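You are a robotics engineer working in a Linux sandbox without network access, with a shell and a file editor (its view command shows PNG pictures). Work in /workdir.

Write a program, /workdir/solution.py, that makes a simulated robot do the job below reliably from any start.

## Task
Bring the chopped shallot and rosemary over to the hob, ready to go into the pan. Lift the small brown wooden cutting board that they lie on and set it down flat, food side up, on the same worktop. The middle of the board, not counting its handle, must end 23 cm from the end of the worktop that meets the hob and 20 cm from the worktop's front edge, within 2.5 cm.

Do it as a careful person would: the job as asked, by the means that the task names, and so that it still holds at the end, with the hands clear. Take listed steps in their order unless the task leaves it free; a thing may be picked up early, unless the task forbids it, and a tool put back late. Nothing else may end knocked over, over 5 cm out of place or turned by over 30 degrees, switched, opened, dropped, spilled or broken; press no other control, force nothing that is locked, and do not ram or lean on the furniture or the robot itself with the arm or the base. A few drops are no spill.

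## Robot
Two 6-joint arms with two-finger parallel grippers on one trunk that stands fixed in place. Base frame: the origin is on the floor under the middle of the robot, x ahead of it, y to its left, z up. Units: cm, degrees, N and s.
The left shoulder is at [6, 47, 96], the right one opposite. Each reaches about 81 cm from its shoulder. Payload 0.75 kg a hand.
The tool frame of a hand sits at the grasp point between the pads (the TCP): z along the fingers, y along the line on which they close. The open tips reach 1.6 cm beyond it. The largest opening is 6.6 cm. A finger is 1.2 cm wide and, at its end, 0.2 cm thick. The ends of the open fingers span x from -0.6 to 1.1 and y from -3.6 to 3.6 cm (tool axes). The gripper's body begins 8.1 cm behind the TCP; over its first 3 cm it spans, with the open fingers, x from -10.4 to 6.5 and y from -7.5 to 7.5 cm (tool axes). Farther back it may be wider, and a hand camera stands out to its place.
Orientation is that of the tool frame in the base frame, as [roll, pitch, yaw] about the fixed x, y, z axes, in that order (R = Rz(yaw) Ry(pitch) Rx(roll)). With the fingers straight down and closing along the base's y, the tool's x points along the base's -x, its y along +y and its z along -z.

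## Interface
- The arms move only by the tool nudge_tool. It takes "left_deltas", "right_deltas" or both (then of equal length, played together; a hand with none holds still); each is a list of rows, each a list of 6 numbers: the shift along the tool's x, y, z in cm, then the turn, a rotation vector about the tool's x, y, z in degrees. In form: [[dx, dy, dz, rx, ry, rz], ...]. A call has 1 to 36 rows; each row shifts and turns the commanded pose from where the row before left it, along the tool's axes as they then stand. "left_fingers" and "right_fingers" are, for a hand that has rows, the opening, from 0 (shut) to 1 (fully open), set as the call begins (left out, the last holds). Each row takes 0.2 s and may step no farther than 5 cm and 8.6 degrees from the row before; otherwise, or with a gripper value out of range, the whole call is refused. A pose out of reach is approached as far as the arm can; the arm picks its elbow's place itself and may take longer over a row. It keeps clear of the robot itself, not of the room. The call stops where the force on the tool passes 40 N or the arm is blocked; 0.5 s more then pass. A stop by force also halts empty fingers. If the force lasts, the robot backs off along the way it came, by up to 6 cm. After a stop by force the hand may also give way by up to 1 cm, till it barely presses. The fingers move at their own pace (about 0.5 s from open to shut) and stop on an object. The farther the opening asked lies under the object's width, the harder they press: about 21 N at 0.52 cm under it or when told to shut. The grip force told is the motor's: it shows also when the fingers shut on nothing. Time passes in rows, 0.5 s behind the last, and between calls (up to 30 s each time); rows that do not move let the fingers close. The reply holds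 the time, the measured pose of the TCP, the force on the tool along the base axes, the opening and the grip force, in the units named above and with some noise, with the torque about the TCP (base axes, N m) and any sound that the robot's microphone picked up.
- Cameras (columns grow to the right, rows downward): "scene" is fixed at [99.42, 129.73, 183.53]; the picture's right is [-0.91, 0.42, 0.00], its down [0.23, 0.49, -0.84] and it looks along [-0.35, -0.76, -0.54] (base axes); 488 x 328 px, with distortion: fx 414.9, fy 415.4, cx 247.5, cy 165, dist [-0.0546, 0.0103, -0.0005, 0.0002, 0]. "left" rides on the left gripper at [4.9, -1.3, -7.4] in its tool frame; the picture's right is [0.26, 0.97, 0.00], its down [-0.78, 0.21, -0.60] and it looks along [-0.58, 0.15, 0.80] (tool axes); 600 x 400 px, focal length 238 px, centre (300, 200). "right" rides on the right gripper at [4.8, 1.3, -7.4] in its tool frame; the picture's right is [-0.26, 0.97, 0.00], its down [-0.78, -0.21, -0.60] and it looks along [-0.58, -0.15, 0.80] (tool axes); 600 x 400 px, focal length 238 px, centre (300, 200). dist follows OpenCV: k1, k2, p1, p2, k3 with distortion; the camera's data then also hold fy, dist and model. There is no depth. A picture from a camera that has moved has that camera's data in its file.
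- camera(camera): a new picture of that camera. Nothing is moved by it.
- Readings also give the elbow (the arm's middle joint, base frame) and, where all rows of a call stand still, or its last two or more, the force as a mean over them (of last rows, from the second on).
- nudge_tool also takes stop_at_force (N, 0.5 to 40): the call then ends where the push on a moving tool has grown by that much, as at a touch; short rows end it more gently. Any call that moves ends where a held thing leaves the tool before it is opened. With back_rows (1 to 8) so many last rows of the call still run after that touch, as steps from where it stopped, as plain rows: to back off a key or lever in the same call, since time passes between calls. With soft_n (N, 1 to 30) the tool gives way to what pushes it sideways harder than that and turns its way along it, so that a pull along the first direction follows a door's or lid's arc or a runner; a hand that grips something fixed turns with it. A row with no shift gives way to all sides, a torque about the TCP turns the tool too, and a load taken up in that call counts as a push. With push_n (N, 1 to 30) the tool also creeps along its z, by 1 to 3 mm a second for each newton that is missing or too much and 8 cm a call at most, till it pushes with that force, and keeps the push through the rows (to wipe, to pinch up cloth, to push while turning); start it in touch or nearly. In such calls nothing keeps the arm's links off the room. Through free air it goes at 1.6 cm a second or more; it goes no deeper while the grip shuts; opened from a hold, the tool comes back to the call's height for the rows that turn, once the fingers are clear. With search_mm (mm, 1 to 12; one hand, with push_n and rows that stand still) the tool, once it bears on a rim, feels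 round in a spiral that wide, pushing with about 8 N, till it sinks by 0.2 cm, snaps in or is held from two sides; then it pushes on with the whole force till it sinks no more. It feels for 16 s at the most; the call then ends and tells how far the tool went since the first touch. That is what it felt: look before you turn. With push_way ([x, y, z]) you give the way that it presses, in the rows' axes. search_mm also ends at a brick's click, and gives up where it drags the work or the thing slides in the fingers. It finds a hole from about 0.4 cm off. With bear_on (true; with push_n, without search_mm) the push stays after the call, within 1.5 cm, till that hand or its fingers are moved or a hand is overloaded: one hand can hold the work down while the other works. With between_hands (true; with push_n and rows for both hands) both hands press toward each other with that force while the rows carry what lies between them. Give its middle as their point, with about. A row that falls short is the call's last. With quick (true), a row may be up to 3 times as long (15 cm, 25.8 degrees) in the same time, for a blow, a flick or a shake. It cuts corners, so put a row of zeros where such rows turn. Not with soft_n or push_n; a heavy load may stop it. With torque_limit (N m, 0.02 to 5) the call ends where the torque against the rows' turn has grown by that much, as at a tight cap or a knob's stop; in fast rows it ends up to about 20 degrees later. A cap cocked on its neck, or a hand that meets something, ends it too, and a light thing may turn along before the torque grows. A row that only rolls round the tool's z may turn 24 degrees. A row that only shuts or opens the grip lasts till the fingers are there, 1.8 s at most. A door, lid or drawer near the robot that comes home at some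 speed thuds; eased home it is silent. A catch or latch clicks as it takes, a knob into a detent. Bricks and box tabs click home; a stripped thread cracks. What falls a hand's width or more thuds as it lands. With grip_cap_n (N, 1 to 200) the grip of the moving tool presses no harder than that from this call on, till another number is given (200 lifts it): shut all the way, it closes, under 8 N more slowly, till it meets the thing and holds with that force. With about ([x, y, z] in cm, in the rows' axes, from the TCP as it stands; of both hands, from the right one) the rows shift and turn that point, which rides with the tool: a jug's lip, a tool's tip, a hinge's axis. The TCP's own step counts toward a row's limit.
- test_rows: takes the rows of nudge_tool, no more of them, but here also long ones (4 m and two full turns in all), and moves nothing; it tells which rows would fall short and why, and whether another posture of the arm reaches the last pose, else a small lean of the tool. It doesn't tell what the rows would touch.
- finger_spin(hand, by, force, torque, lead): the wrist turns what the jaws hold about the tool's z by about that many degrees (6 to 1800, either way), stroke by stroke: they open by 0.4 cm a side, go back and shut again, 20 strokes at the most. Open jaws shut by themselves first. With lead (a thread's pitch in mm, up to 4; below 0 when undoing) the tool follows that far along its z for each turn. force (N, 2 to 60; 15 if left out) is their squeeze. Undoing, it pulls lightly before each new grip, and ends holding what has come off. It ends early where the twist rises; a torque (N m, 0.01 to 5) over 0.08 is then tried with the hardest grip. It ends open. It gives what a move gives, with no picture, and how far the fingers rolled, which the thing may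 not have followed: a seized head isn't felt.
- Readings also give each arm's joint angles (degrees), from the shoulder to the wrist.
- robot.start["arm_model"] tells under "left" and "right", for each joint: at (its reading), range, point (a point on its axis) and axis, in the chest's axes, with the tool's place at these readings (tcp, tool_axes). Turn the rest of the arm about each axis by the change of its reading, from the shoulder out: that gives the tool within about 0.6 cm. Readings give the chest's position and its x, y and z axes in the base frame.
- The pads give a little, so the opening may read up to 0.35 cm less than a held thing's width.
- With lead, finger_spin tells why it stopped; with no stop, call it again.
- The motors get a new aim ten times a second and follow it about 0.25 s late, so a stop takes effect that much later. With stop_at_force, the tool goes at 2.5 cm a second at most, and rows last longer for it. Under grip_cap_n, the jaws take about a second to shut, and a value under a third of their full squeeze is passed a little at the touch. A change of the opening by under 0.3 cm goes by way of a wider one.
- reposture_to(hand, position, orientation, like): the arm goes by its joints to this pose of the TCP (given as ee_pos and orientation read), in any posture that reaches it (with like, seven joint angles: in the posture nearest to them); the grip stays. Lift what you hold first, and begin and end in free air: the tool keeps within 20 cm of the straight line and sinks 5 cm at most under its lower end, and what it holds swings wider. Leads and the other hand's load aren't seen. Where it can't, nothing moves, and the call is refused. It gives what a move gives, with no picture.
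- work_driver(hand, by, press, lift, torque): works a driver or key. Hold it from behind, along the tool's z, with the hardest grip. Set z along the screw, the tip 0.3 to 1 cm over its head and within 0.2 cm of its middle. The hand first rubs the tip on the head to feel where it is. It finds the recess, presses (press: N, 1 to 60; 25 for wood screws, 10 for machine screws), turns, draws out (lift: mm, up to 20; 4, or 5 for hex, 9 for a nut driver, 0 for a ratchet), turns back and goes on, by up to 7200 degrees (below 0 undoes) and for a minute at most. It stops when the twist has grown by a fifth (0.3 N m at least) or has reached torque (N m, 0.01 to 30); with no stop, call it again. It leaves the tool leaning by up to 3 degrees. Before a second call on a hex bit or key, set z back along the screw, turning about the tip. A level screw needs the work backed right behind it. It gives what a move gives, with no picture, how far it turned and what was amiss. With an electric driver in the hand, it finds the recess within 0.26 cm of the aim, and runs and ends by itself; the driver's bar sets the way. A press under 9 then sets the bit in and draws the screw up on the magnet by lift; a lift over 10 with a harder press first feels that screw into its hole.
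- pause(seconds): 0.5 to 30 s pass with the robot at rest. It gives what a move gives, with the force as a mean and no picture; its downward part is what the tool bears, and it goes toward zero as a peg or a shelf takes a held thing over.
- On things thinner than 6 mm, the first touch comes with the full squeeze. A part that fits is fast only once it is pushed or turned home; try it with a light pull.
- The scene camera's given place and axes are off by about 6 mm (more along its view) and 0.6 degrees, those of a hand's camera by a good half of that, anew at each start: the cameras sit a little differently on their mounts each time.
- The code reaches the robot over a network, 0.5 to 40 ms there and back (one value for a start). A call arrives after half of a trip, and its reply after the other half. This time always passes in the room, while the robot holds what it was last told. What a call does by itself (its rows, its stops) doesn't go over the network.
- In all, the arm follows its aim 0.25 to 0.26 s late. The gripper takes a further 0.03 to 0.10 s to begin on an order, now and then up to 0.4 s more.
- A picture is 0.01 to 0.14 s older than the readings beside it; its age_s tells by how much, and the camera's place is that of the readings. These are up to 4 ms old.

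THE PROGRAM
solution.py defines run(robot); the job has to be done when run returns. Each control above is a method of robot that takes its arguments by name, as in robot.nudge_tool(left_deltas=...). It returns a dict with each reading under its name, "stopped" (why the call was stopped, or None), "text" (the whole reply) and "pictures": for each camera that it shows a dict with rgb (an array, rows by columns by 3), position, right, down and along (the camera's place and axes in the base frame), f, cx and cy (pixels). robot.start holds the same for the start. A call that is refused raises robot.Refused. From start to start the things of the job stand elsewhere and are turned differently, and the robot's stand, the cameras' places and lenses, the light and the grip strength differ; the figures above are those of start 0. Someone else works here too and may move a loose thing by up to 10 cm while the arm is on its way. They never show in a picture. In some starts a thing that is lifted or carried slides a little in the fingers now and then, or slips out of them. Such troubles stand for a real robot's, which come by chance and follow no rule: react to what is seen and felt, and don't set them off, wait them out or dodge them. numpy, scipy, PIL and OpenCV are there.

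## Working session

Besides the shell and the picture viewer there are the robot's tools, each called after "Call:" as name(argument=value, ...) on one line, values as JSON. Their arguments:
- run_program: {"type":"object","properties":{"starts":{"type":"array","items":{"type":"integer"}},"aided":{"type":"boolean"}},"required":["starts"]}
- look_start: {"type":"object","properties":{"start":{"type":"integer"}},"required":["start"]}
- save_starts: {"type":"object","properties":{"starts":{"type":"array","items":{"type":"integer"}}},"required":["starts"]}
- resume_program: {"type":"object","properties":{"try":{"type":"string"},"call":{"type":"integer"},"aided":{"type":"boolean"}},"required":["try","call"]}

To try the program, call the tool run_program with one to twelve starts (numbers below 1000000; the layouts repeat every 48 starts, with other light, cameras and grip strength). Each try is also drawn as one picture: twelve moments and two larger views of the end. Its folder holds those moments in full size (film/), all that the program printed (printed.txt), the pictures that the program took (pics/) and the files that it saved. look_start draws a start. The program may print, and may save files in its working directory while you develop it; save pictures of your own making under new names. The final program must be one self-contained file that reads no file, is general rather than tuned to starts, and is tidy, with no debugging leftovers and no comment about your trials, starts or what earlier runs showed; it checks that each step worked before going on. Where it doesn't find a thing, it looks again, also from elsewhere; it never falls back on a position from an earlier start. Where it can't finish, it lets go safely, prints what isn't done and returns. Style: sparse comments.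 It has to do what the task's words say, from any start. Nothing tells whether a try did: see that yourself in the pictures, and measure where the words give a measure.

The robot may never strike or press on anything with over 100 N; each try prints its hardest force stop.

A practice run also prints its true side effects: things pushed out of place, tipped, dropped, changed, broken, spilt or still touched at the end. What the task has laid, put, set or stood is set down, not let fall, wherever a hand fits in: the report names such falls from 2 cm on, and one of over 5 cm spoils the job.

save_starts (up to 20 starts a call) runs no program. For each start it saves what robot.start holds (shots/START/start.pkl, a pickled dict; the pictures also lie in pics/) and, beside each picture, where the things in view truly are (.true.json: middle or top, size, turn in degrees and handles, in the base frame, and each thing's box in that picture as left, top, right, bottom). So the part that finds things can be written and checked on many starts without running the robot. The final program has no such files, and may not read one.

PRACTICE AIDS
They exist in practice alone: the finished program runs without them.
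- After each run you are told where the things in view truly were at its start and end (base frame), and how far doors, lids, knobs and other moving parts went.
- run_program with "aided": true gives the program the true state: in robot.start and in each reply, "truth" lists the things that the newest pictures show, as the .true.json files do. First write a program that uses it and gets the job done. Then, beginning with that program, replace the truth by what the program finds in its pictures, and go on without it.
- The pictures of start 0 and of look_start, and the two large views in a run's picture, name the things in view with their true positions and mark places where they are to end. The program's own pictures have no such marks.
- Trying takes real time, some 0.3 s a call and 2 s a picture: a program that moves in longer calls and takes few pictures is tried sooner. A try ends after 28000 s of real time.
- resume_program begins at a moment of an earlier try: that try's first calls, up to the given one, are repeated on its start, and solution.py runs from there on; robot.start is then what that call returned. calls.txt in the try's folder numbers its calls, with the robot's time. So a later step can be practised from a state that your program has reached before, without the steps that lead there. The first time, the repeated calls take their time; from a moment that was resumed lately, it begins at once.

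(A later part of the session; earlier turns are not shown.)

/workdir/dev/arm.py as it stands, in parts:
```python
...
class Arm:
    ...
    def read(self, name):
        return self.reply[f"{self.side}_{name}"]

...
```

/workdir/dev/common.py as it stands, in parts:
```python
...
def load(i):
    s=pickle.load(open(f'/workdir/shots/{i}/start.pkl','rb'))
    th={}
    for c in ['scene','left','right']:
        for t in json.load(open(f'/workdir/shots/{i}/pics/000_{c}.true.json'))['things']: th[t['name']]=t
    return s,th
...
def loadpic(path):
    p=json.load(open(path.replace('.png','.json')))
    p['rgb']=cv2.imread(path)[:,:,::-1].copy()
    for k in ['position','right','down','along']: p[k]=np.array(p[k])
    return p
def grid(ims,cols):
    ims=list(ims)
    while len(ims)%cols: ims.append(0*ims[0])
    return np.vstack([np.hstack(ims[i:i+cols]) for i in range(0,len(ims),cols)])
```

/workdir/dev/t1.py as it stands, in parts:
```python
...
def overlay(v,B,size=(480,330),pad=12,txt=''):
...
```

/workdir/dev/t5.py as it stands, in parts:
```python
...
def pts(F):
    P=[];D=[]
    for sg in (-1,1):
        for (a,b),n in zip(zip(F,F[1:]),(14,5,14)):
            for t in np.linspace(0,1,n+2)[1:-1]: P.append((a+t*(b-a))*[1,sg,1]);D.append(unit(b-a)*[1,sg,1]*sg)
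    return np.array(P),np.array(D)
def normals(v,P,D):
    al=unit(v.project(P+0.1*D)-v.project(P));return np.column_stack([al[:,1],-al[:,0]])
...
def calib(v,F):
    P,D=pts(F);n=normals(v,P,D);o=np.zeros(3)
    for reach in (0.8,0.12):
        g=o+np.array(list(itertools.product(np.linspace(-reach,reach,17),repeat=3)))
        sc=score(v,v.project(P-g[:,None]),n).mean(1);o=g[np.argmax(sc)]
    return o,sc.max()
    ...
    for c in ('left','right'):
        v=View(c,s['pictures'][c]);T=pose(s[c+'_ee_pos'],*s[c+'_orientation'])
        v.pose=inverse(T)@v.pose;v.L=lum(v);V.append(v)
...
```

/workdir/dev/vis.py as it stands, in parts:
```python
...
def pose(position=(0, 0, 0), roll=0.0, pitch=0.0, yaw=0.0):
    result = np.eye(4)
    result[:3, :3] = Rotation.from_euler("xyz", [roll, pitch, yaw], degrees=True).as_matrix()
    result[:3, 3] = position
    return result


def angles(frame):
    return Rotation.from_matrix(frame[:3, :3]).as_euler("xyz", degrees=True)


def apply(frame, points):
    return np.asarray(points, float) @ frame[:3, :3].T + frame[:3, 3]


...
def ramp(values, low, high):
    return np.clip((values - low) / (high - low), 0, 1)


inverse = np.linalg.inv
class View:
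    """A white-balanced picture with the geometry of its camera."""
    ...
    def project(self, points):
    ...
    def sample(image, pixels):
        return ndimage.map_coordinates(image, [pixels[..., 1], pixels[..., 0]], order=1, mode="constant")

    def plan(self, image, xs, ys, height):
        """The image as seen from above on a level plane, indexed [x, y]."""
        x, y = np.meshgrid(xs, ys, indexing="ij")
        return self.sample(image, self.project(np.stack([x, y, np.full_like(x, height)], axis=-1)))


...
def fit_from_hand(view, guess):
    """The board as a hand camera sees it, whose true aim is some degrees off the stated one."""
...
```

View /workdir/dev/o.png

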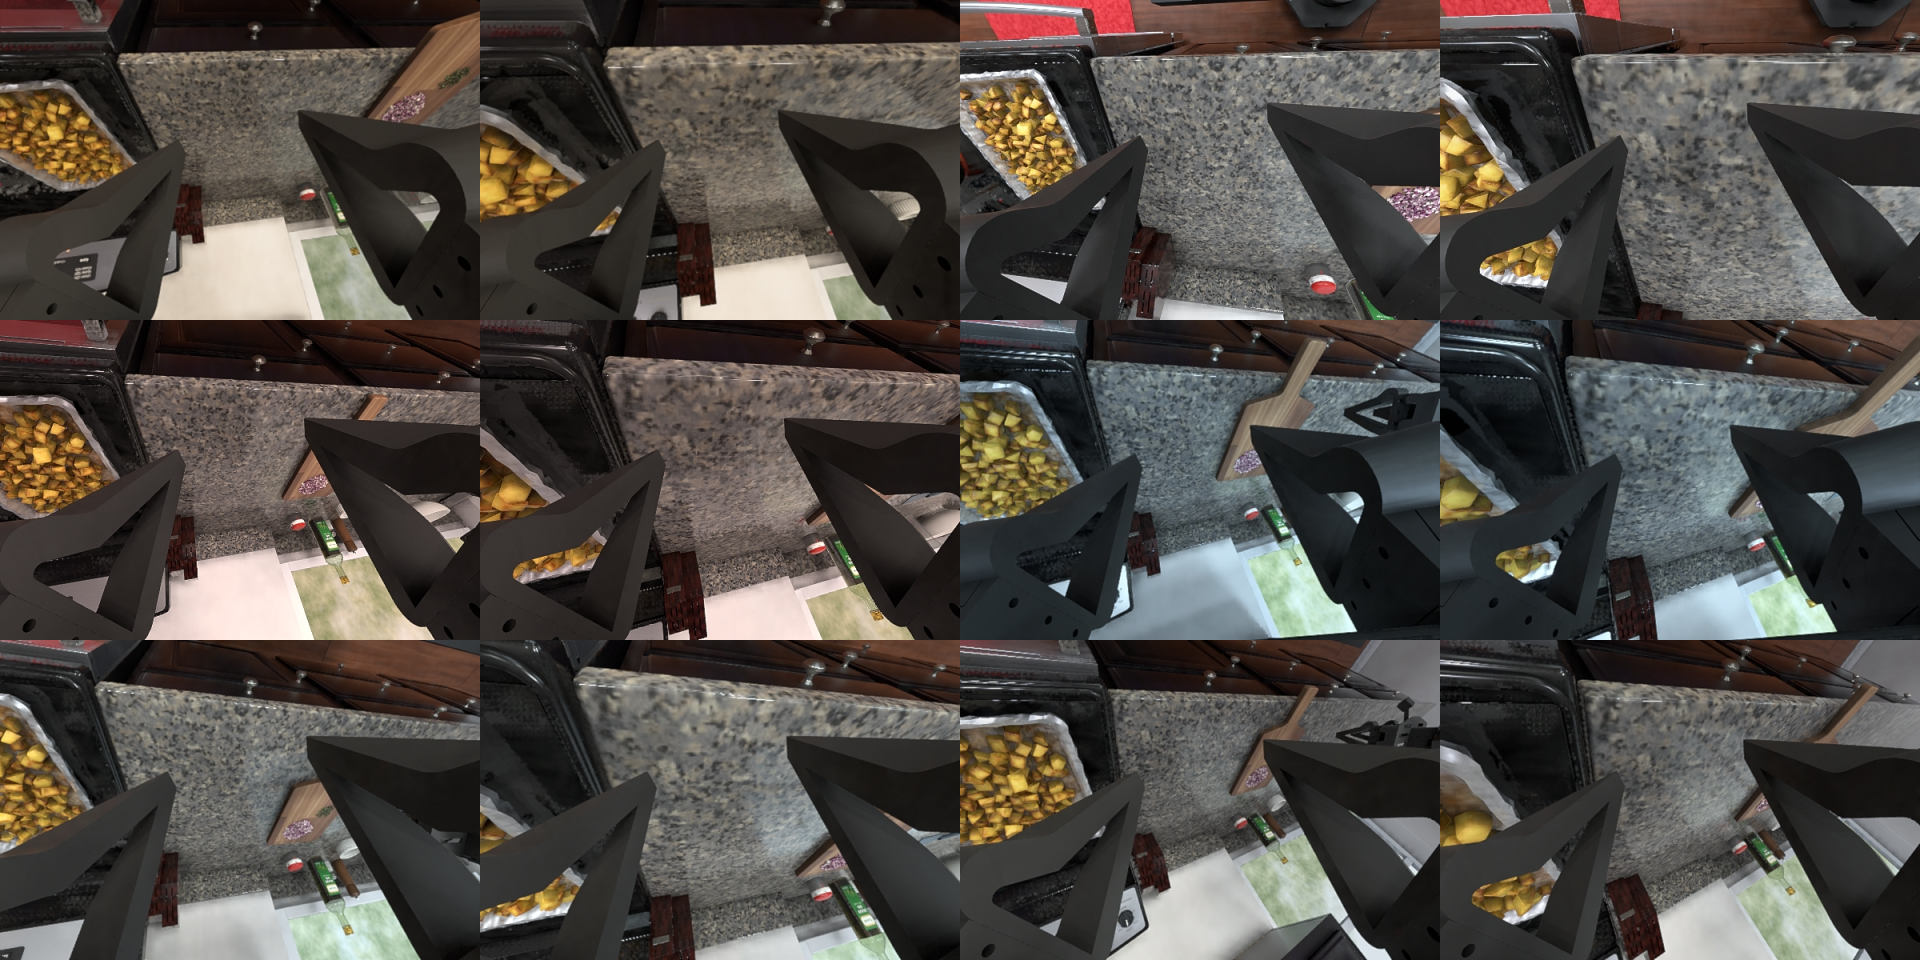

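```bash
cd /workdir/dev && cat > t6.py <<'E'
from common import *
from vis import *
import glob
def stone(v):
    pale=np.log(cv2.GaussianBlur(v.rgb,(0,0),0.7).min(axis=2)+15)
    spots=np.abs(pale-cv2.medianBlur((pale*44).astype(np.uint8),11)/44-0.5/44)
    grain=cv2.medianBlur(np.clip(spots*1000,0,255).astype(np.uint8),7)/1000
    level=cv2.GaussianBlur(v.grey,(0,0),1)+10
    return pale,grain,ramp(np.abs(v.warmth)/level,0.4,0.2)
ims=[]
for i in [0,1,3,9,13,14,15,17,21,23,24,42]:
    s,th=load(i); w=th['stove-side worktop']['top']; ex,ey=w[0]-21,w[1]-22
    v=View('scene',s['pictures']['scene']);p,g,n=stone(v)
    xs=np.arange(ex-30,ex+30,0.4);ys=np.arange(ey-20,ey+110,0.4)
    ims.append(np.hstack([np.clip(v.plan(m,xs,ys,91.4).T,0,255) for m in ((p-3)*110,g*3000,n*255)]).astype('uint8'))
cv2.imwrite('o.png',grid(ims,4))
E
python t6.py
```

```text
(no output)
```

View /workdir/dev/o.png

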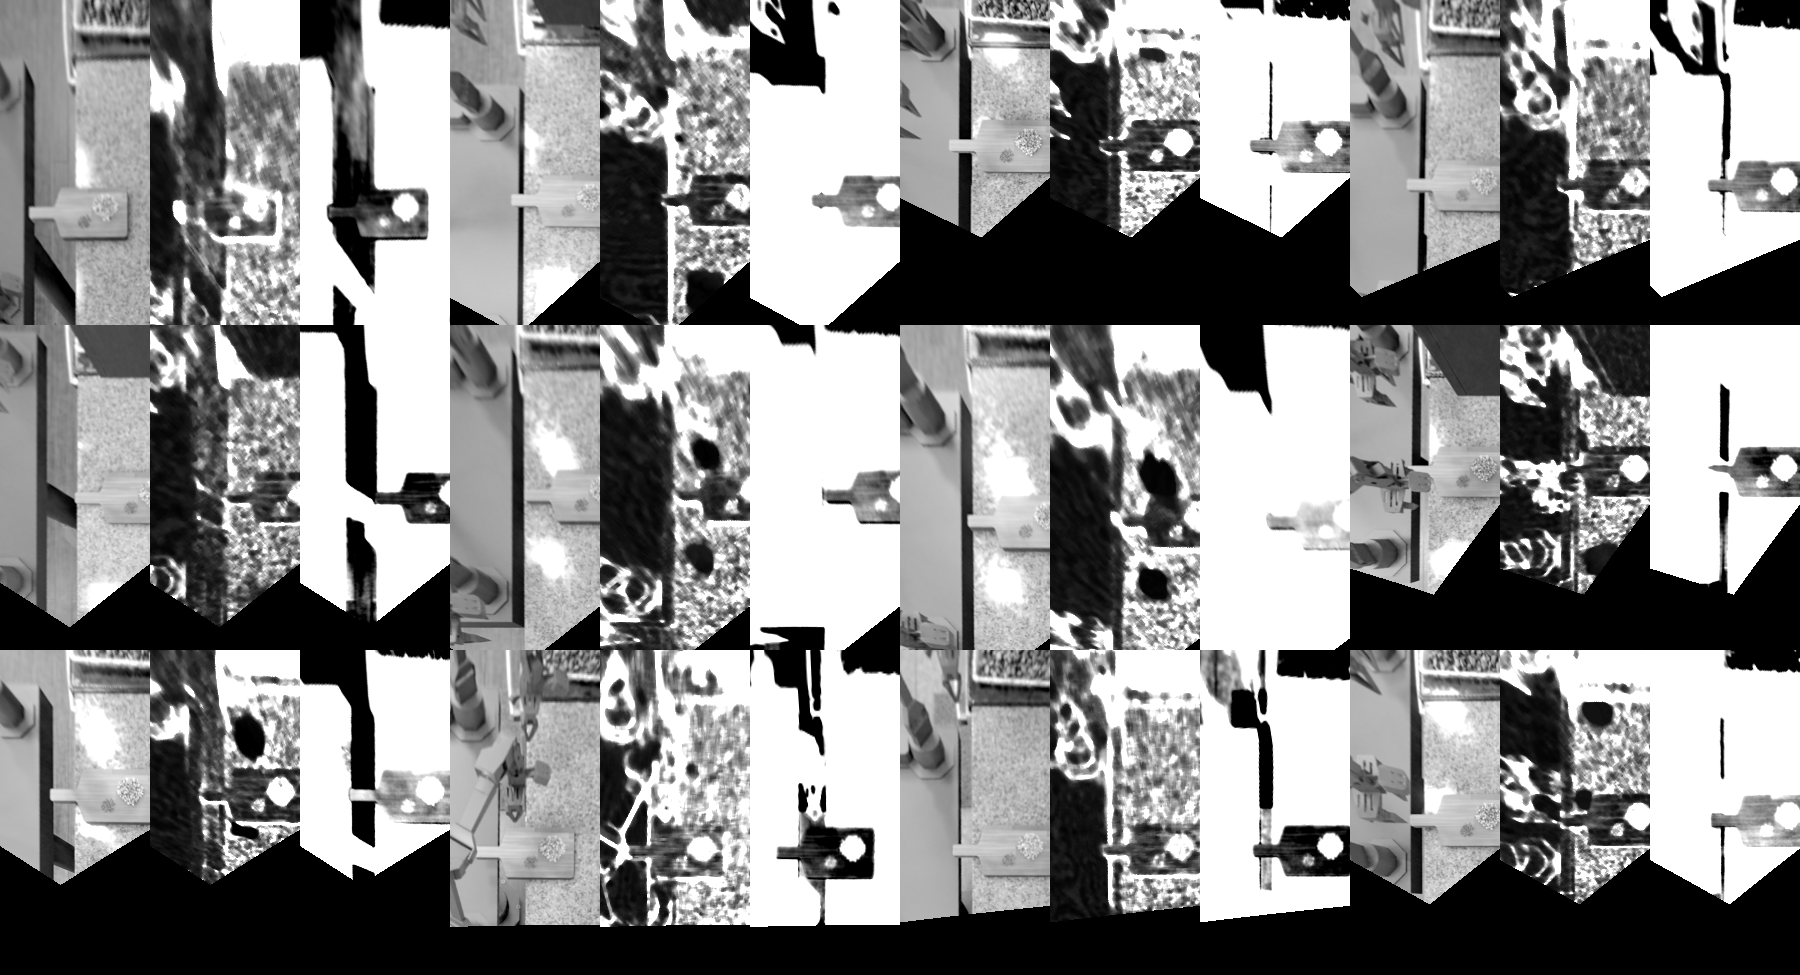

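```bash
cd /workdir/dev && cat > edge.py <<'E'


def find_border(view, guess, reach, length):
    """Finds where pale stone begins along a frame's x, on a line along its y. Gives (frame, contrast)."""
    offsets, along = np.arange(-reach - 4, reach + 12, 0.2), np.linspace(-length / 2, length / 2, 50)
    grid = np.stack([*np.meshgrid(offsets, along, indexing="ij"), np.zeros((len(offsets), len(along)))], axis=-1)
    places = np.flatnonzero(np.abs(offsets) < reach)
    best = (guess, 0.0)
    for turn in np.arange(-12, 12.1, 0.75):
        pixels = view.project(apply(guess @ pose(yaw=turn), grid))
        seen = view.sample(view.clear, pixels) > 0.99
        total, count = np.cumsum(view.sample(view.pale, pixels) * seen, axis=0), np.cumsum(seen, axis=0)

        def band(low, high):
            return (total[places + high] - total[places + low]) / np.maximum(count[places + high] - count[places + low], 1)

        usable = seen[places - 5] & seen[places + 10]
        rise = np.tanh(band(0, 3) - band(-3, 0)) + 2 * np.tanh(band(0, 50) - band(-15, 0))
        contrast = (rise * usable).sum(axis=1) / np.maximum(usable.sum(axis=1), 0.4 * len(along)) / 3
        if contrast.max() > best[1]:
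            best = (guess @ pose(yaw=turn) @ pose((offsets[places[np.argmax(contrast)]] + 0.1, 0, 0)), contrast.max())
    return best


def find_front(view, worktop, reach, length):
    """Moves the worktop's frame onto the front edge; seen from the front, that is the slab's lower edge."""
    drop = SLAB if apply(inverse(worktop), view.pose[:3, 3])[0] < 0 else 0.0
    middle = pose((0, length / 2, -drop))
    border, contrast = find_border(view, worktop @ middle, reach, length)
    return border @ inverse(middle), contrast


def find_corner(view, worktop, reach, length):
    """Moves the worktop's frame to where its front edge meets the dark hob. Gives (frame, contrast)."""
    for far in (reach, 3):
        worktop, front_contrast = find_front(view, worktop, min(far, 9), length)
        end, end_contrast = find_border(view, worktop @ pose((1 + length / 3, 0, 0), yaw=90), far, length / 1.5)
        end = inverse(worktop) @ end
        worktop = worktop @ pose((0, end[:3, 3] @ end[:3, 0] / end[1, 0], 0))
    return worktop, min(front_contrast, end_contrast)
E
cat > t7.py <<'E'
from common import *
from vis import *
import glob,time
np.set_printoptions(precision=2,suppress=True,linewidth=200)
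SLAB=3.0
exec(open('edge.py').read())
def mk(n,p):
    v=View(n,p);v.pale=np.log(cv2.GaussianBlur(v.rgb,(0,0),0.7).min(axis=2)+15);return v
out=[]
for i in range(60):
    s,th=load(i); w=th['stove-side worktop']['top'];c=th['small cutting board']['centre']
    v=mk('scene',s['pictures']['scene'])
    W,q=find_front(v,pose((c[0]+5.5-20,c[1]-50,91.4)),25,80)
    out.append([apply(W,(0,40,0))[0]-w[0]+21,angles(W)[2],q])
out=np.array(out);print(out.mean(0),out.std(0),out.min(0),out.max(0))
E=[]
for d in sorted(glob.glob('../runs/015_*')):
    i=int(d.split('start')[1]);s,th=load(i); w=th['stove-side worktop']['top'];c=th['small cutting board']['centre'];C=np.array([w[0]-21,w[1]-22,91.4])
    V=[mk('right',loadpic(f)) for f in sorted(glob.glob(d+'/pics/*_right.png'))[1:4]];t=time.time()
    W0,q0=find_corner(V[0],pose((C[0],c[1]-52,91.4)),30,36);t=time.time()-t
    W1,q1=find_corner(V[1],W0,30,36)
    W2,q2=find_corner(V[2],W1,5,20)
    e=W2[:3,3]+(W2-W1)[:3,3]*0.45/0.55-C;E.append([*e[:2],*(W2[:2,3]-C[:2])])
    print(i,*[f'{W[:2,3]-C[:2]} {angles(W)[2]:.1f} q{q:.2f} |' for W,q in ((W0,q0),(W1,q1),(W2,q2))],e[:2],'%.1f'%t,(V[1].pose[:2,3]-C[:2]).round())
print(np.mean(E,0),np.std(E,0))
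E
python t7.py
```

```text
[-7.87 -0.29  0.58] [6.93 1.54 0.11] [-21.2  -11.25   0.27] [4.83 0.75 0.78]
0 [ 1.22 -0.24] 2.2 q0.69 | [ 0.58 -0.08] 1.5 q0.70 | [0.57 0.32] 1.5 q0.73 | [0.56 0.64] 0.1 [-17.  15.]
1 [-0.08  2.91] 0.8 q0.70 | [0.53 2.15] 0.8 q0.68 | [0.6  0.95] 0.0 q0.68 | [ 0.66 -0.03] 0.1 [-3. 23.]
13 [0.81 0.54] -1.5 q0.64 | [0.81 0.68] -1.5 q0.64 | [0.14 0.49] -0.8 q0.70 | [-0.41  0.34] 0.1 [-16.  10.]
16 [-2.83  1.65] -5.2 q0.70 | [-2.44  1.46] -5.2 q0.69 | [-0.53  0.59] -7.5 q0.70 | [ 1.03 -0.12] 0.1 [-18.  12.]
17 [ -9.2 -32.9] -6.0 q0.04 | [  1.77 -17.27] -6.0 q0.08 | [ -3.2  -16.38] -9.8 q0.00 | [ -7.27 -15.65] 0.1 [-13.   4.]
18 [-0.73  1.77] -2.2 q0.71 | [-0.34  1.58] -2.2 q0.70 | [-0.16  0.98] -2.2 q0.72 | [-0.02  0.48] 0.1 [-15.  13.]
23 [ 2.9  -1.81] 2.3 q0.72 | [ 2.3  -1.72] 2.3 q0.69 | [ 1.23 -1.01] 4.5 q0.70 | [ 0.36 -0.43] 0.1 [-8. 20.]
34 [-0.8  -1.62] -5.2 q0.70 | [-1.2  -1.61] -5.2 q0.70 | [-0.87 -0.64] -3.8 q0.68 | [-0.6   0.16] 0.1 [-11.  13.]
42 [-0.08  1.82] 1.5 q0.63 | [0.12 1.69] 1.5 q0.63 | [0.39 0.78] 0.8 q0.67 | [0.61 0.04] 0.1 [-15.  -5.]
45 [ 1.56 -1.29] 1.5 q0.66 | [ 1.13 -1.39] 0.8 q0.65 | [ 0.54 -0.21] 2.3 q0.65 | [0.06 0.75] 0.1 [-17.  10.]
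6 [-1.02  1.83] -3.7 q0.64 | [-0.44  1.51] -3.7 q0.66 | [0.39 0.94] -4.5 q0.71 | [1.07 0.48] 0.1 [-19.  11.]
9 [-0.71  0.65] 1.5 q0.69 | [-0.71  0.77] 1.5 q0.69 | [-0.38  1.18] 0.0 q0.71 | [-0.1  1.5] 0.2 [-6. 23.]
[-0.34 -0.99 -0.11 -1.  ] [2.15 4.45 1.09 4.68]
```

```bash
cd /workdir/dev && python - <<'E'
import re
s=open('edge.py').read()
s=s.replace('def find_border(view, guess, reach, length):','''def stone_map(view, worktop):
    """How nearly each pixel is as pale as the stone well inside the worktop."""
    pixels = view.project(apply(worktop, np.mgrid[8:36, 5:60, 0:1].reshape(3, -1).T))
    levels = view.sample(view.pale, pixels)[view.sample(view.clear, pixels) > 0.99]
    return ramp(view.pale / (np.median(levels) + 1 if len(levels) else np.inf), 0.35, 0.85)


def find_border(view, stone, guess, reach, length):''')
s=s.replace('view.sample(view.pale, pixels) * seen','view.sample(stone, pixels) * seen')
s=s.replace('np.tanh(band(0, 3) - band(-3, 0)) + 2 * np.tanh(band(0, 50) - band(-15, 0))','band(0, 3) - band(-3, 0) + 2 * (band(0, 50) - band(-15, 0))')
s=s.replace('find_border(view, worktop @','find_border(view, stone_map(view, worktop), worktop @')
open('edge.py','w').write(s)
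s=open('t7.py').read().replace('np.log(cv2.GaussianBlur(v.rgb,(0,0),0.7).min(axis=2)+15)','cv2.GaussianBlur(v.rgb,(0,0),0.7).min(axis=2)')
open('t7.py','w').write(s)
E
python t7.py
```

```text
[-7.38  0.    0.59] [6.97 0.49 0.12] [-21.2   -1.5    0.29] [1.4  0.75 0.82]
0 [ 1.22 -0.24] 2.2 q0.77 | [ 0.58 -0.03] 1.5 q0.81 | [0.57 0.37] 1.5 q0.73 | [0.56 0.7 ] 0.1 [-17.  15.]
1 [-0.08  2.91] 0.8 q0.83 | [0.53 2.15] 0.8 q0.81 | [0.6  0.95] 0.0 q0.79 | [ 0.66 -0.03] 0.1 [-3. 23.]
13 [1.01 0.71] -1.5 q0.79 | [0.81 0.68] -1.5 q0.78 | [0.34 0.69] -0.8 q0.63 | [-0.04  0.7 ] 0.1 [-16.  10.]
16 [-2.83  1.68] -5.2 q0.85 | [-2.44  1.49] -5.2 q0.87 | [-0.53  0.69] -7.5 q0.84 | [1.04 0.03] 0.1 [-18.  12.]
17 [-0.64  1.12] 0.0 q0.77 | [-1.08  1.3 ] -0.8 q0.82 | [0.04 0.85] -2.3 q0.77 | [0.96 0.49] 0.1 [-13.   4.]
18 [-0.53  1.76] -2.2 q0.83 | [-0.34  1.58] -2.2 q0.84 | [-0.16  1.08] -2.2 q0.79 | [-0.01  0.66] 0.1 [-15.  13.]
23 [ 2.94 -1.59] 2.2 q0.81 | [ 2.34 -1.53] 2.2 q0.85 | [ 1.16 -0.91] 3.8 q0.84 | [ 0.19 -0.4 ] 0.2 [-8. 20.]
34 [-0.8  -1.62] -5.2 q0.86 | [-1.18 -1.44] -5.2 q0.86 | [-0.86 -0.47] -3.8 q0.77 | [-0.59  0.33] 0.2 [-11.  13.]
42 [0.12 1.66] 1.5 q0.80 | [0.12 1.75] 1.5 q0.81 | [0.4  0.95] 0.8 q0.73 | [0.63 0.3 ] 0.1 [-15.  -5.]
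45 [ 1.56 -1.16] 1.5 q0.81 | [ 1.12 -1.22] 0.8 q0.80 | [ 0.54 -0.05] 2.3 q0.74 | [0.06 0.92] 0.1 [-17.  10.]
6 [-1.01  1.89] -3.7 q0.71 | [-0.42  1.74] -3.7 q0.73 | [0.4  1.07] -4.5 q0.61 | [1.07 0.52] 0.1 [-19.  11.]
9 [-0.71  0.79] 1.5 q0.84 | [-0.71  0.77] 1.5 q0.83 | [-0.38  1.28] 0.0 q0.87 | [-0.11  1.69] 0.1 [-6. 23.]
[0.37 0.49 0.18 0.54] [0.51 0.51 0.54 0.65]
```

```bash
cd /workdir/dev && cat > t8.py <<'E'
exec(open('t7.py').read().split('out=[]')[0])
for i in range(12):
    s,th=load(i); w=th['stove-side worktop']['top'];c=th['small cutting board']['centre']
    v=mk('scene',s['pictures']['scene']);G=pose((c[0]+5.5-20,c[1]-50,91.4))
    W,q=find_front(v,G,25,80)
    print(i,G[0,3].round(1),W[0,3].round(1),w[0]-21,round(q,2))
E
python t8.py
```

```text
0 32.8 28.9 45.0 0.36
1 26.4 24.5 25.0 0.65
2 27.8 25.5 30.0 0.78
3 28.0 28.3 30.0 0.67
4 38.0 25.9 40.0 0.65
5 28.7 24.2 45.0 0.63
6 47.5 45.4 45.0 0.77
7 43.6 28.6 40.0 0.63
8 24.3 26.7 40.0 0.63
9 22.7 25.7 25.0 0.6
10 42.7 23.5 45.0 0.64
11 40.7 24.4 40.0 0.66
```

```bash
cd /workdir/dev && cat > t8.py <<'E'
exec(open('t7.py').read().split('out=[]')[0])
ims=[]
for i in (4,5,6,7):
    s,th=load(i); w=th['stove-side worktop']['top'];c=th['small cutting board']['centre']
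    v=mk('scene',s['pictures']['scene']);G=pose((c[0]+5.5-20,c[1]-50,91.4))
    W,q=find_front(v,G,25,80)
    a=s['pictures']['scene']['rgb'][:,:,::-1].copy();cv2.polylines(a,[v.project(apply(W,[(0,0,0),(0,80,0)])).astype(np.int32)],0,(0,255,0))
    ims+=[a,cv2.cvtColor((stone_map(v,G)*255).astype('uint8'),cv2.COLOR_GRAY2BGR)]
cv2.imwrite('o.png',grid([cv2.resize(i,(420,280)) for i in ims],4))
E
python t8.py
```

```text
(no output)
```

View /workdir/dev/o.png

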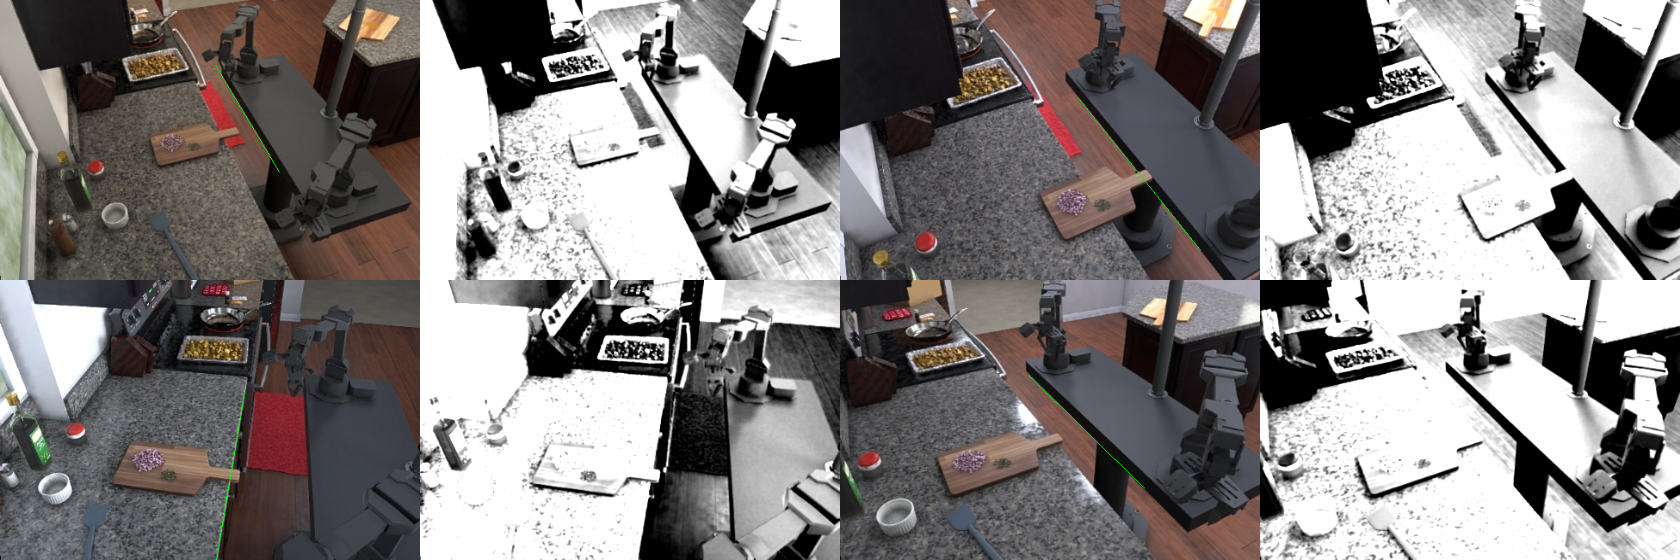

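```bash
cd /workdir/dev && sed -i 's/v.pale=cv2.GaussianBlur(v.rgb,(0,0),0.7).min(axis=2)/lv=cv2.GaussianBlur(v.grey,(0,0),0.7);v.pale=lv*ramp(v.warmth\/(lv+10),0.45,0.15)/' t7.py && sed -i 's/^SLAB=3.0/SLAB=3.8/' t7.py && python t7.py
```

```text
[0.05 0.09 0.61] [0.99 0.82 0.13] [-2.5  -3.75  0.32] [2.2  3.   0.83]
0 [ 1.65 -0.19] 2.2 q0.77 | [ 0.81 -0.05] 1.5 q0.81 | [1.   0.36] 1.5 q0.73 | [1.15 0.69] 0.1 [-17.  15.]
1 [0.21 3.06] 0.8 q0.85 | [0.62 2.09] 0.8 q0.86 | [0.53 0.99] -0.7 q0.79 | [0.46 0.08] 0.1 [-3. 23.]
13 [1.21 0.7 ] -1.5 q0.78 | [1.21 0.67] -1.5 q0.76 | [0.54 0.68] -0.8 q0.64 | [-0.01  0.69] 0.1 [-16.  10.]
16 [-2.42  1.68] -5.2 q0.84 | [-2.04  1.48] -5.2 q0.86 | [-0.12  0.71] -7.5 q0.83 | [1.46 0.08] 0.1 [-18.  12.]
17 [-0.72  0.93] -0.7 q0.82 | [-0.72  1.42] -0.7 q0.83 | [0.4  0.77] -2.2 q0.78 | [1.31 0.24] 0.1 [-13.   4.]
18 [-0.33  1.75] -2.2 q0.82 | [-0.14  1.58] -2.2 q0.83 | [0.24 1.16] -2.2 q0.79 | [0.56 0.82] 0.1 [-15.  13.]
23 [ 3.35 -1.74] 2.2 q0.81 | [ 2.54 -1.5 ] 2.2 q0.86 | [ 1.35 -0.89] 3.7 q0.83 | [ 0.38 -0.4 ] 0.1 [-8. 20.]
34 [-0.6  -1.64] -5.2 q0.86 | [-0.78 -1.48] -5.2 q0.86 | [-0.52 -0.4 ] -3.0 q0.78 | [-0.3   0.49] 0.1 [-11.  13.]
42 [0.32 1.69] 1.5 q0.80 | [0.52 1.62] 1.5 q0.80 | [0.8  1.02] 0.8 q0.73 | [1.03 0.53] 0.1 [-15.  -5.]
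45 [ 1.96 -1.15] 1.5 q0.80 | [ 1.52 -1.24] 0.8 q0.79 | [ 0.94 -0.07] 2.3 q0.74 | [0.46 0.9 ] 0.1 [-17.  10.]
6 [-0.41  1.85] -3.7 q0.70 | [-0.02  1.71] -3.7 q0.72 | [0.8  1.04] -4.5 q0.60 | [1.47 0.5 ] 0.1 [-19.  11.]
9 [-0.51  0.8 ] 1.5 q0.87 | [-0.51  0.92] 1.5 q0.85 | [-0.04  1.22] 0.8 q0.87 | [0.34 1.46] 0.1 [-6. 23.]
[0.69 0.51 0.49 0.55] [0.56 0.45 0.51 0.64]
```

```bash
cd /workdir/dev && cat > t8.py <<'E'
exec(open('t7.py').read().split('out=[]')[0])
for L,y0,st in ((80,50,0.75),(100,45,0.4),(120,45,0.4),(140,45,0.4)):
  exec(open('edge.py').read().replace('0.75)',str(st)+')'))
  out=[]
  for i in range(60):
    s,th=load(i); w=th['stove-side worktop']['top'];c=th['small cutting board']['centre']
    v=mk('scene',s['pictures']['scene'])
    W,q=find_front(v,pose((c[0]+5.5-15,c[1]-y0,91.4)),25,L)
    out.append([apply(W,(0,40,0))[0]-w[0]+21,angles(W)[2],q])
  out=np.array(out);print(L,out.mean(0),out.std(0),out.min(0),out.max(0),np.argsort(-np.abs(out[:,1]))[:4])
E
python t8.py
```

```text
80 [0.05 0.11 0.62] [0.97 0.56 0.12] [-2.2  -0.75  0.33] [2.2  2.25 0.83] [ 9 40 48  0]
100 [0.02 0.21 0.64] [1.   0.62 0.11] [-2.33 -0.8   0.38] [2.14 3.2  0.87] [ 2  9 27 40]
120 [0.03 0.09 0.63] [1.   0.96 0.11] [-2.57 -5.6   0.35] [2.08 3.2  0.86] [49  2 48  9]
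140 [0.03 0.11 0.63] [1.03 0.94 0.12] [-2.61 -5.2   0.3 ] [2.02 3.2  0.87] [49  2  9 40]
```

```bash
cd /workdir/dev && python - <<'E'
s=open('edge.py').read()
s=s.replace('''        rise = band(0, 3) - band(-3, 0) + 2 * (band(0, 50) - band(-15, 0))
        contrast = (rise * usable).sum(axis=1) / np.maximum(usable.sum(axis=1), 0.4 * len(along)) / 3
''','''        rises = np.array([band(0, 4) - band(-4, 0), band(0, 50) - band(-15, 0)])
        rises = (rises * usable).sum(axis=2) / np.maximum(usable.sum(axis=1), 0.4 * len(along))
        contrast = np.sqrt(np.maximum(rises, 0).prod(axis=0))
''')
open('edge.py','w').write(s)
E
python t8.py; sed -i 's/^SLAB=3.8/SLAB=2.4/' t7.py; python t7.py | cut -c1-140
```

```text
80 [0.13 0.11 0.61] [0.94 0.53 0.12] [-2.   -0.75  0.34] [2.2  1.5  0.83] [ 9 40 48  1]
100 [0.11 0.17 0.63] [0.92 0.5  0.11] [-1.94 -0.8   0.38] [2.14 1.2  0.86] [ 9 27 48 40]
120 [0.13 0.17 0.63] [0.9  0.5  0.12] [-1.88 -0.8   0.28] [2.08 1.6  0.85] [ 9 40 48 29]
140 [0.11 0.15 0.62] [0.92 0.48 0.12] [-1.81 -0.8   0.26] [2.02 1.6  0.86] [ 9 40 48 29]
[0.11 0.13 0.61] [0.93 0.53 0.13] [-2.   -0.75  0.34] [2.2  1.5  0.84]
0 [ 0.85 -0.22] 2.2 q0.77 | [ 0.21 -0.03] 1.5 q0.79 | [0.4  0.37] 1.5 q0.70 | [0.55 0.7 ] 0.1 [-17.  15.]
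1 [0.01 3.05] 0.8 q0.84 | [0.62 2.09] 0.8 q0.86 | [0.34 0.89] -0.8 q0.78 | [ 0.12 -0.09] 0.1 [-3. 23.]
13 [0.61 0.58] -1.5 q0.77 | [0.61 0.61] -1.5 q0.76 | [-0.06  0.72] -0.8 q0.62 | [-0.61  0.81] 0.1 [-16.  10.]
16 [-3.02  1.7 ] -5.2 q0.83 | [-2.84  1.52] -5.2 q0.85 | [-0.73  0.63] -7.5 q0.83 | [ 0.99 -0.11] 0.1 [-18.  12.]
17 [0.25 0.51] 16.5 q0.20 | [-1.2   1.37] -0.7 q0.83 | [-0.09  0.72] -2.2 q0.74 | [0.82 0.19] 0.1 [-13.   4.]
18 [-0.93  1.78] -2.2 q0.82 | [-0.74  1.6 ] -2.2 q0.82 | [-0.36  1.08] -2.2 q0.78 | [-0.05  0.66] 0.1 [-15.  13.]
23 [ 2.98 -1.62] 3.0 q0.79 | [ 2.14 -1.57] 2.2 q0.85 | [ 1.1  -1.04] 4.5 q0.85 | [ 0.24 -0.61] 0.1 [-8. 20.]
34 [-1.  -1.6] -5.2 q0.86 | [-1.38 -1.43] -5.2 q0.86 | [-0.85 -0.46] -3.8 q0.74 | [-0.42  0.33] 0.1 [-11.  13.]
42 [-0.28  1.68] 1.5 q0.77 | [-0.08  1.6 ] 1.5 q0.78 | [0.19 0.9 ] 0.8 q0.69 | [0.42 0.32] 0.1 [-15.  -5.]
45 [ 1.36 -1.16] 1.5 q0.79 | [ 0.92 -1.23] 0.8 q0.78 | [ 0.34 -0.05] 2.3 q0.72 | [-0.14  0.91] 0.1 [-17.  10.]
6 [-1.21  1.9 ] -3.7 q0.69 | [-0.4   1.57] -3.0 q0.70 | [0.1  1.02] -4.5 q0.57 | [0.51 0.58] 0.1 [-19.  11.]
9 [-0.71  0.79] 1.5 q0.86 | [-0.71  0.91] 1.5 q0.85 | [-0.37  1.31] 0.0 q0.85 | [-0.1   1.63] 0.1 [-6. 23.]
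[0.19 0.44 0.   0.51] [0.47 0.55 0.52 0.67]
```

```bash
cd /workdir/dev && cat > t9.py <<'E'
exec(open('t5.py').read().split('V=[]')[0])
import glob
def lum(v): return cv2.GaussianBlur(np.log(v.rgb.max(2)+15),(0,0),1.0)
F=np.array([(-2.7,4.05,-4.4),(-0.45,3.4,1.6),(0.6,3.5,1.6),(1.7,5.2,-2.4)])
V=[];ids=[]
for d in sorted(glob.glob('../runs/015_*')):
    i=int(d.split('start')[1]);s,th=load(i)
    fs=sorted(glob.glob(d+'/pics/*_right.png')+glob.glob(d+'/pics/*_left.png'))[2:]
    for f in fs[1:]:
        c=f.split('_')[-1][:-4];v=View(c,loadpic(f));v.pose=inverse(pose(s[c+'_ee_pos'],*s[c+'_orientation']))@View(c,s['pictures'][c]).pose;v.L=lum(v);V.append(v);ids.append((i,c[0]))
for it in range(4):
    R=[calib(v,F) for v in V];O=np.array([r[0] for r in R]);S=np.array([r[1] for r in R])
    print(O.mean(0),O.std(0),np.abs(O).max(0),np.percentile(S,[0,10,50,90]))
    P,D=pts(F);obs=[]
    for v,o in zip(V,O):
        n=normals(v,P,D);px=v.project(P-o);offs=np.arange(-5,5.1,0.25)
        sc=np.array([v.sample(v.L,px+(k+1)*n)-v.sample(v.L,px+(k-1)*n) for k in offs]);b=sc.argmax(0)
        obs.append((px+offs[b][:,None]*n,n,np.clip(sc.max(0)*3,0,1)))
    O2=O-O.mean(0)
    def res(x):
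        G=F+x.reshape(4,3);P,_=pts(G)
        return np.concatenate([np.sum((v.project(P-o)-p)*n,1)*w for v,o,(p,n,w) in zip(V,O2,obs)]+[np.repeat(x*np.tile([0.1,0.1,10],4),100)])
    r=least_squares(res,np.zeros(12),loss='soft_l1',f_scale=1.0);F=F+r.x.reshape(4,3);print(F.round(2).tolist(),np.median(np.abs(r.fun[:-1200])))
for k in range(0,len(V),6): print(*[f'{ids[j][0] if j==k else ""}{ids[j][1]}{O[j]}{S[j]:.1f}' for j in range(k,k+6)])
E
time python t9.py
```

```text
[-0.09 -0.   -0.26] [0.32 0.26 0.38] [0.77 0.68 0.92] [0.44 0.47 0.74 0.79]
[[-2.63, 4.08, -4.39], [-0.24, 3.38, 1.75], [0.86, 3.36, 1.74], [1.54, 5.93, -2.37]] 0.49613397639377693
[ 0.03  0.   -0.01] [0.32 0.26 0.37] [0.59 0.67 0.89] [0.49 0.56 0.86 0.91]
[[-2.54, 4.04, -4.39], [-0.22, 3.37, 1.78], [0.86, 3.36, 1.77], [1.51, 5.81, -2.38]] 0.41136086943348515
[ 0.02 -0.   -0.04] [0.32 0.25 0.39] [0.62 0.67 0.89] [0.5  0.56 0.88 0.92]
[[-2.49, 4.01, -4.39], [-0.21, 3.36, 1.79], [0.84, 3.37, 1.8], [1.51, 5.82, -2.39]] 0.37674782237870885
[-0. -0. -0.] [0.31 0.25 0.38] [0.63 0.65 0.88] [0.49 0.56 0.88 0.92]
[[-2.45, 3.99, -4.39], [-0.2, 3.36, 1.79], [0.84, 3.38, 1.8], [1.53, 5.77, -2.4]] 0.37241437787192866
0r[ 0.39  0.18 -0.1 ]0.6 r[ 0.6   0.11 -0.59]0.5 l[0.43 0.03 0.04]0.9 l[0.45 0.03 0.02]0.9 l[ 0.45  0.03 -0.01]0.9 l[0.45 0.03 0.01]0.9
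1r[ 0.04 -0.21  0.11]0.6 r[-0.01 -0.18  0.2 ]0.5 r[ 0.03 -0.21  0.15]0.9 r[ 0.02 -0.21  0.17]0.9 r[ 0.04 -0.2   0.02]0.9 r[ 0.03 -0.2   0.08]0.8
13r[-0.18 -0.11 -0.03]0.6 r[-0.1  -0.15 -0.23]0.6 l[-0.3  -0.08  0.03]0.8 l[-0.3  -0.08  0.07]0.9 l[-0.3  -0.08  0.05]0.9 l[-0.32 -0.08  0.1 ]0.9
16r[ 0.26  0.63 -0.19]0.6 r[ 0.24  0.65 -0.3 ]0.7 l[ 0.17  0.45 -0.15]0.9 l[ 0.18  0.45 -0.2 ]0.9 l[ 0.17  0.45 -0.15]0.9 l[ 0.17  0.45 -0.14]0.9
17r[ 0.27  0.4  -0.58]0.7 r[ 0.35  0.42 -0.88]0.7 l[ 0.33 -0.3   0.15]0.9 l[ 0.35 -0.3   0.02]0.9 l[ 0.35 -0.3  -0.01]0.8 l[ 0.36 -0.3   0.01]0.8
18r[-0.18 -0.08 -0.53]0.7 r[-0.11 -0.13 -0.62]0.6 l[-0.4   0.08  0.4 ]0.9 l[-0.4   0.08  0.42]0.9 l[-0.39  0.08  0.36]0.9 l[-0.4   0.08  0.4 ]0.9
23r[-0.32 -0.07  0.45]0.6 r[-0.29 -0.07  0.34]0.6 l[ 0.08 -0.1   0.43]0.9 l[ 0.1  -0.08  0.4 ]0.9 l[ 0.08 -0.08  0.42]0.8 l[ 0.08 -0.07  0.45]0.8
34r[-0.63 -0.05  0.84]0.6 r[-0.57 -0.07  0.73]0.6 l[-0.47  0.21  0.62]0.9 l[-0.46  0.21  0.58]0.8 l[-0.46  0.21  0.59]0.9 l[-0.46  0.21  0.58]0.8
42r[-0.2 -0.1  0. ]0.5 r[-0.14 -0.13 -0.01]0.5 l[ 0.26  0.02 -0.6 ]0.9 l[ 0.26  0.02 -0.57]0.9 l[ 0.27  0.02 -0.58]0.9 l[ 0.26  0.   -0.58]0.9
45r[ 0.23  0.   -0.04]0.7 r[ 0.27 -0.03 -0.08]0.6 l[ 0.39  0.07 -0.1 ]0.9 l[ 0.4   0.07 -0.13]0.9 l[ 0.39  0.07 -0.08]0.9 l[ 0.39  0.07 -0.11]0.9
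6r[-0.11  0.54  0.65]0.6 r[ 0.5   0.33 -0.8 ]0.6 l[-0.2  -0.52  0.11]0.9 l[-0.2  -0.53  0.11]0.9 l[-0.2  -0.53  0.11]0.9 l[-0.2  -0.52  0.1 ]0.9
9r[-0.29 -0.11 -0.37]0.6 r[-0.32 -0.1  -0.36]0.5 r[-0.3  -0.1  -0.36]0.9 r[-0.3  -0.1  -0.35]0.9 r[-0.29 -0.1  -0.38]0.9 r[-0.3  -0.11 -0.33]0.9
real	0m25.494s
user	0m23.203s
sys	0m3.476s
```

```bash
cd /workdir/dev && cat > t10.py <<'E'
exec(open('t5.py').read().split('V=[]')[0])
import glob
from t1 import overlay
def lum(v): return cv2.GaussianBlur(np.log(v.rgb.max(2)+15),(0,0),1.0)
F=np.array([(-2.5, 4.0, -4.55), (-0.25, 3.36, 1.64), (0.8, 3.38, 1.65), (1.48, 5.77, -2.55)])
ims=[]
for d in sorted(glob.glob('../runs/015_*')):
    i=int(d.split('start')[1]);s,th=load(i);G=pose(np.array(th['small cutting board']['centre'])+[5.5,0,0.9])
    fs=sorted(glob.glob(d+'/pics/*_right.png')+glob.glob(d+'/pics/*_left.png'))[-4:];row=[]
    for f in fs:
        c=f.split('_')[-1][:-4];v=View(c,loadpic(f));P=v.pose;M=inverse(pose(s[c+'_ee_pos'],*s[c+'_orientation']))@View(c,s['pictures'][c]).pose;v.L=lum(v)
        T=P@inverse(M);v.pose=M;o,_=calib(v,F);v.pose=T@pose(o)@M
        B,q=fit_from_hand(v,G);Tt=G@inverse(B)@T
        row.append(f'{(Tt-T)[:3,3]}{np.round(angles(G@inverse(B)),1)}{q:.2f}');ims.append((q,overlay(v,B,txt=f'{i} {q:.2f}')))
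    print(i,*row)
ims.sort(key=lambda x:x[0]);cv2.imwrite('o.png',grid([x[1] for x in ims[:8]],4))
E
time python t10.py
```

```text
0 [0.69 0.3  0.  ][ 1.3 -0.7  2.3]0.78 [0.66 0.27 0.27][ 0.6 -1.   1.9]0.58 [0.87 0.25 0.24][ 0.2 -1.4  1.3]0.49 [ 3.5  -0.46  0.34][ 5.6 -4.9 -2.8]0.24
1 [0.19 0.17 0.2 ][-1.2 -2.4 -0.6]0.92 [0.17 0.27 0.33][-0.7 -2.3  0. ]0.81 [0.25 0.33 0.25][-0.6 -2.4  0.3]0.66 [0.23 0.41 0.31][-0.5 -2.3  0.5]0.54
13 [-0.23 -0.3   0.27][ 0.9 -1.1 -1.1]0.88 [-0.38 -0.46  0.35][ 0.6 -0.9 -1.3]0.69 [-0.43 -0.57  0.33][ 0.6 -0.8 -1.4]0.62 [-0.44 -0.64  0.26][ 0.6 -0.7 -1.6]0.54
16 [-1.25 -0.53 -0.01][-6.1  1.1  0.4]0.87 [-1.35 -0.28 -0.36][-6.   2.3  0.6]0.68 [-1.44 -0.08 -0.59][-5.9  2.7  0.8]0.61 [-1.52  0.07 -0.77][-5.4  3.   0.7]0.48
17 [0.44 0.41 0.08][ 2.3 -0.4  0.1]0.96 [0.47 0.39 0.33][ 1.9 -0.6  0.2]0.83 [0.56 0.35 0.29][ 1.8 -0.8  0.2]0.70 [-1.55 -0.19  0.95][ 5.5 -4.4  5.5]0.48
18 [-0.3  -0.72  0.36][ 2.1 -2.  -2.2]0.90 [-0.48 -0.84  0.38][ 1.9 -1.5 -2.6]0.70 [-0.32 -0.14 -0.98][ 1.9 -8.1 -6.1]0.27 [-0.17 -0.27 -0.49][ 1.8 -5.3 -5.9]0.34
23 [ 0.63 -0.29  0.31][ 2.5 -2.  -1.9]0.84 [ 0.54 -0.38  0.52][ 2.2 -1.7 -2. ]0.68 [ 0.44 -0.35  0.52][ 2.  -1.7 -2.4]0.60 [ 0.66 -0.34  0.39][ 2.  -2.  -3.2]0.53
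34 [-0.1  -0.53  0.66][ 2.9 -2.6 -1.5]0.87 [-0.09 -0.96  0.74][ 2.6 -2.4 -2.3]0.74 [-0.28 -1.15  0.79][ 2.5 -2.4 -2.6]0.63 [-2.11 -2.12  1.12][ 6.7 -6.1  2.6]0.49
42 [-0.21 -0.02 -0.17][ 0.3  0.6 -0.1]0.89 [-0.17  0.18 -0.13][0.3 0.8 0.2]0.73 [-0.17  0.27 -0.08][0.3 0.7 0.4]0.65 [-0.03  0.31 -0.13][0.4 0.6 0.6]0.57
45 [ 0.08  0.27 -0.17][1.3 1.4 1. ]0.90 [ 0.26  0.52 -0.13][1.1 0.9 1.4]0.71 [ 0.31  0.62 -0.06][0.9 0.4 1.5]0.64 [0.5  0.57 0.08][1.  0.1 1.7]0.60
6 [ 0.28 -0.02  0.14][ 3.5 -1.   0.2]0.89 [ 0.31 -0.18  0.34][ 2.8 -1.3 -0.5]0.69 [ 0.34 -0.35  0.43][ 2.6 -1.5 -0.8]0.61 [-1.21 -1.03  0.76][ 5.6 -5.   3.7]0.42
9 [-0.47  0.69  0.4 ][ 1.6 -1.4 -0.2]0.85 [-0.82  0.96  0.45][ 1.7 -0.8  0.7]0.70 [-0.88  0.94  0.38][ 1.8 -0.6  1.1]0.58 [-2.32  0.69  0.26][ 4.  -4.9  5. ]0.36
real	0m19.877s
user	0m18.865s
sys	0m1.266s
```

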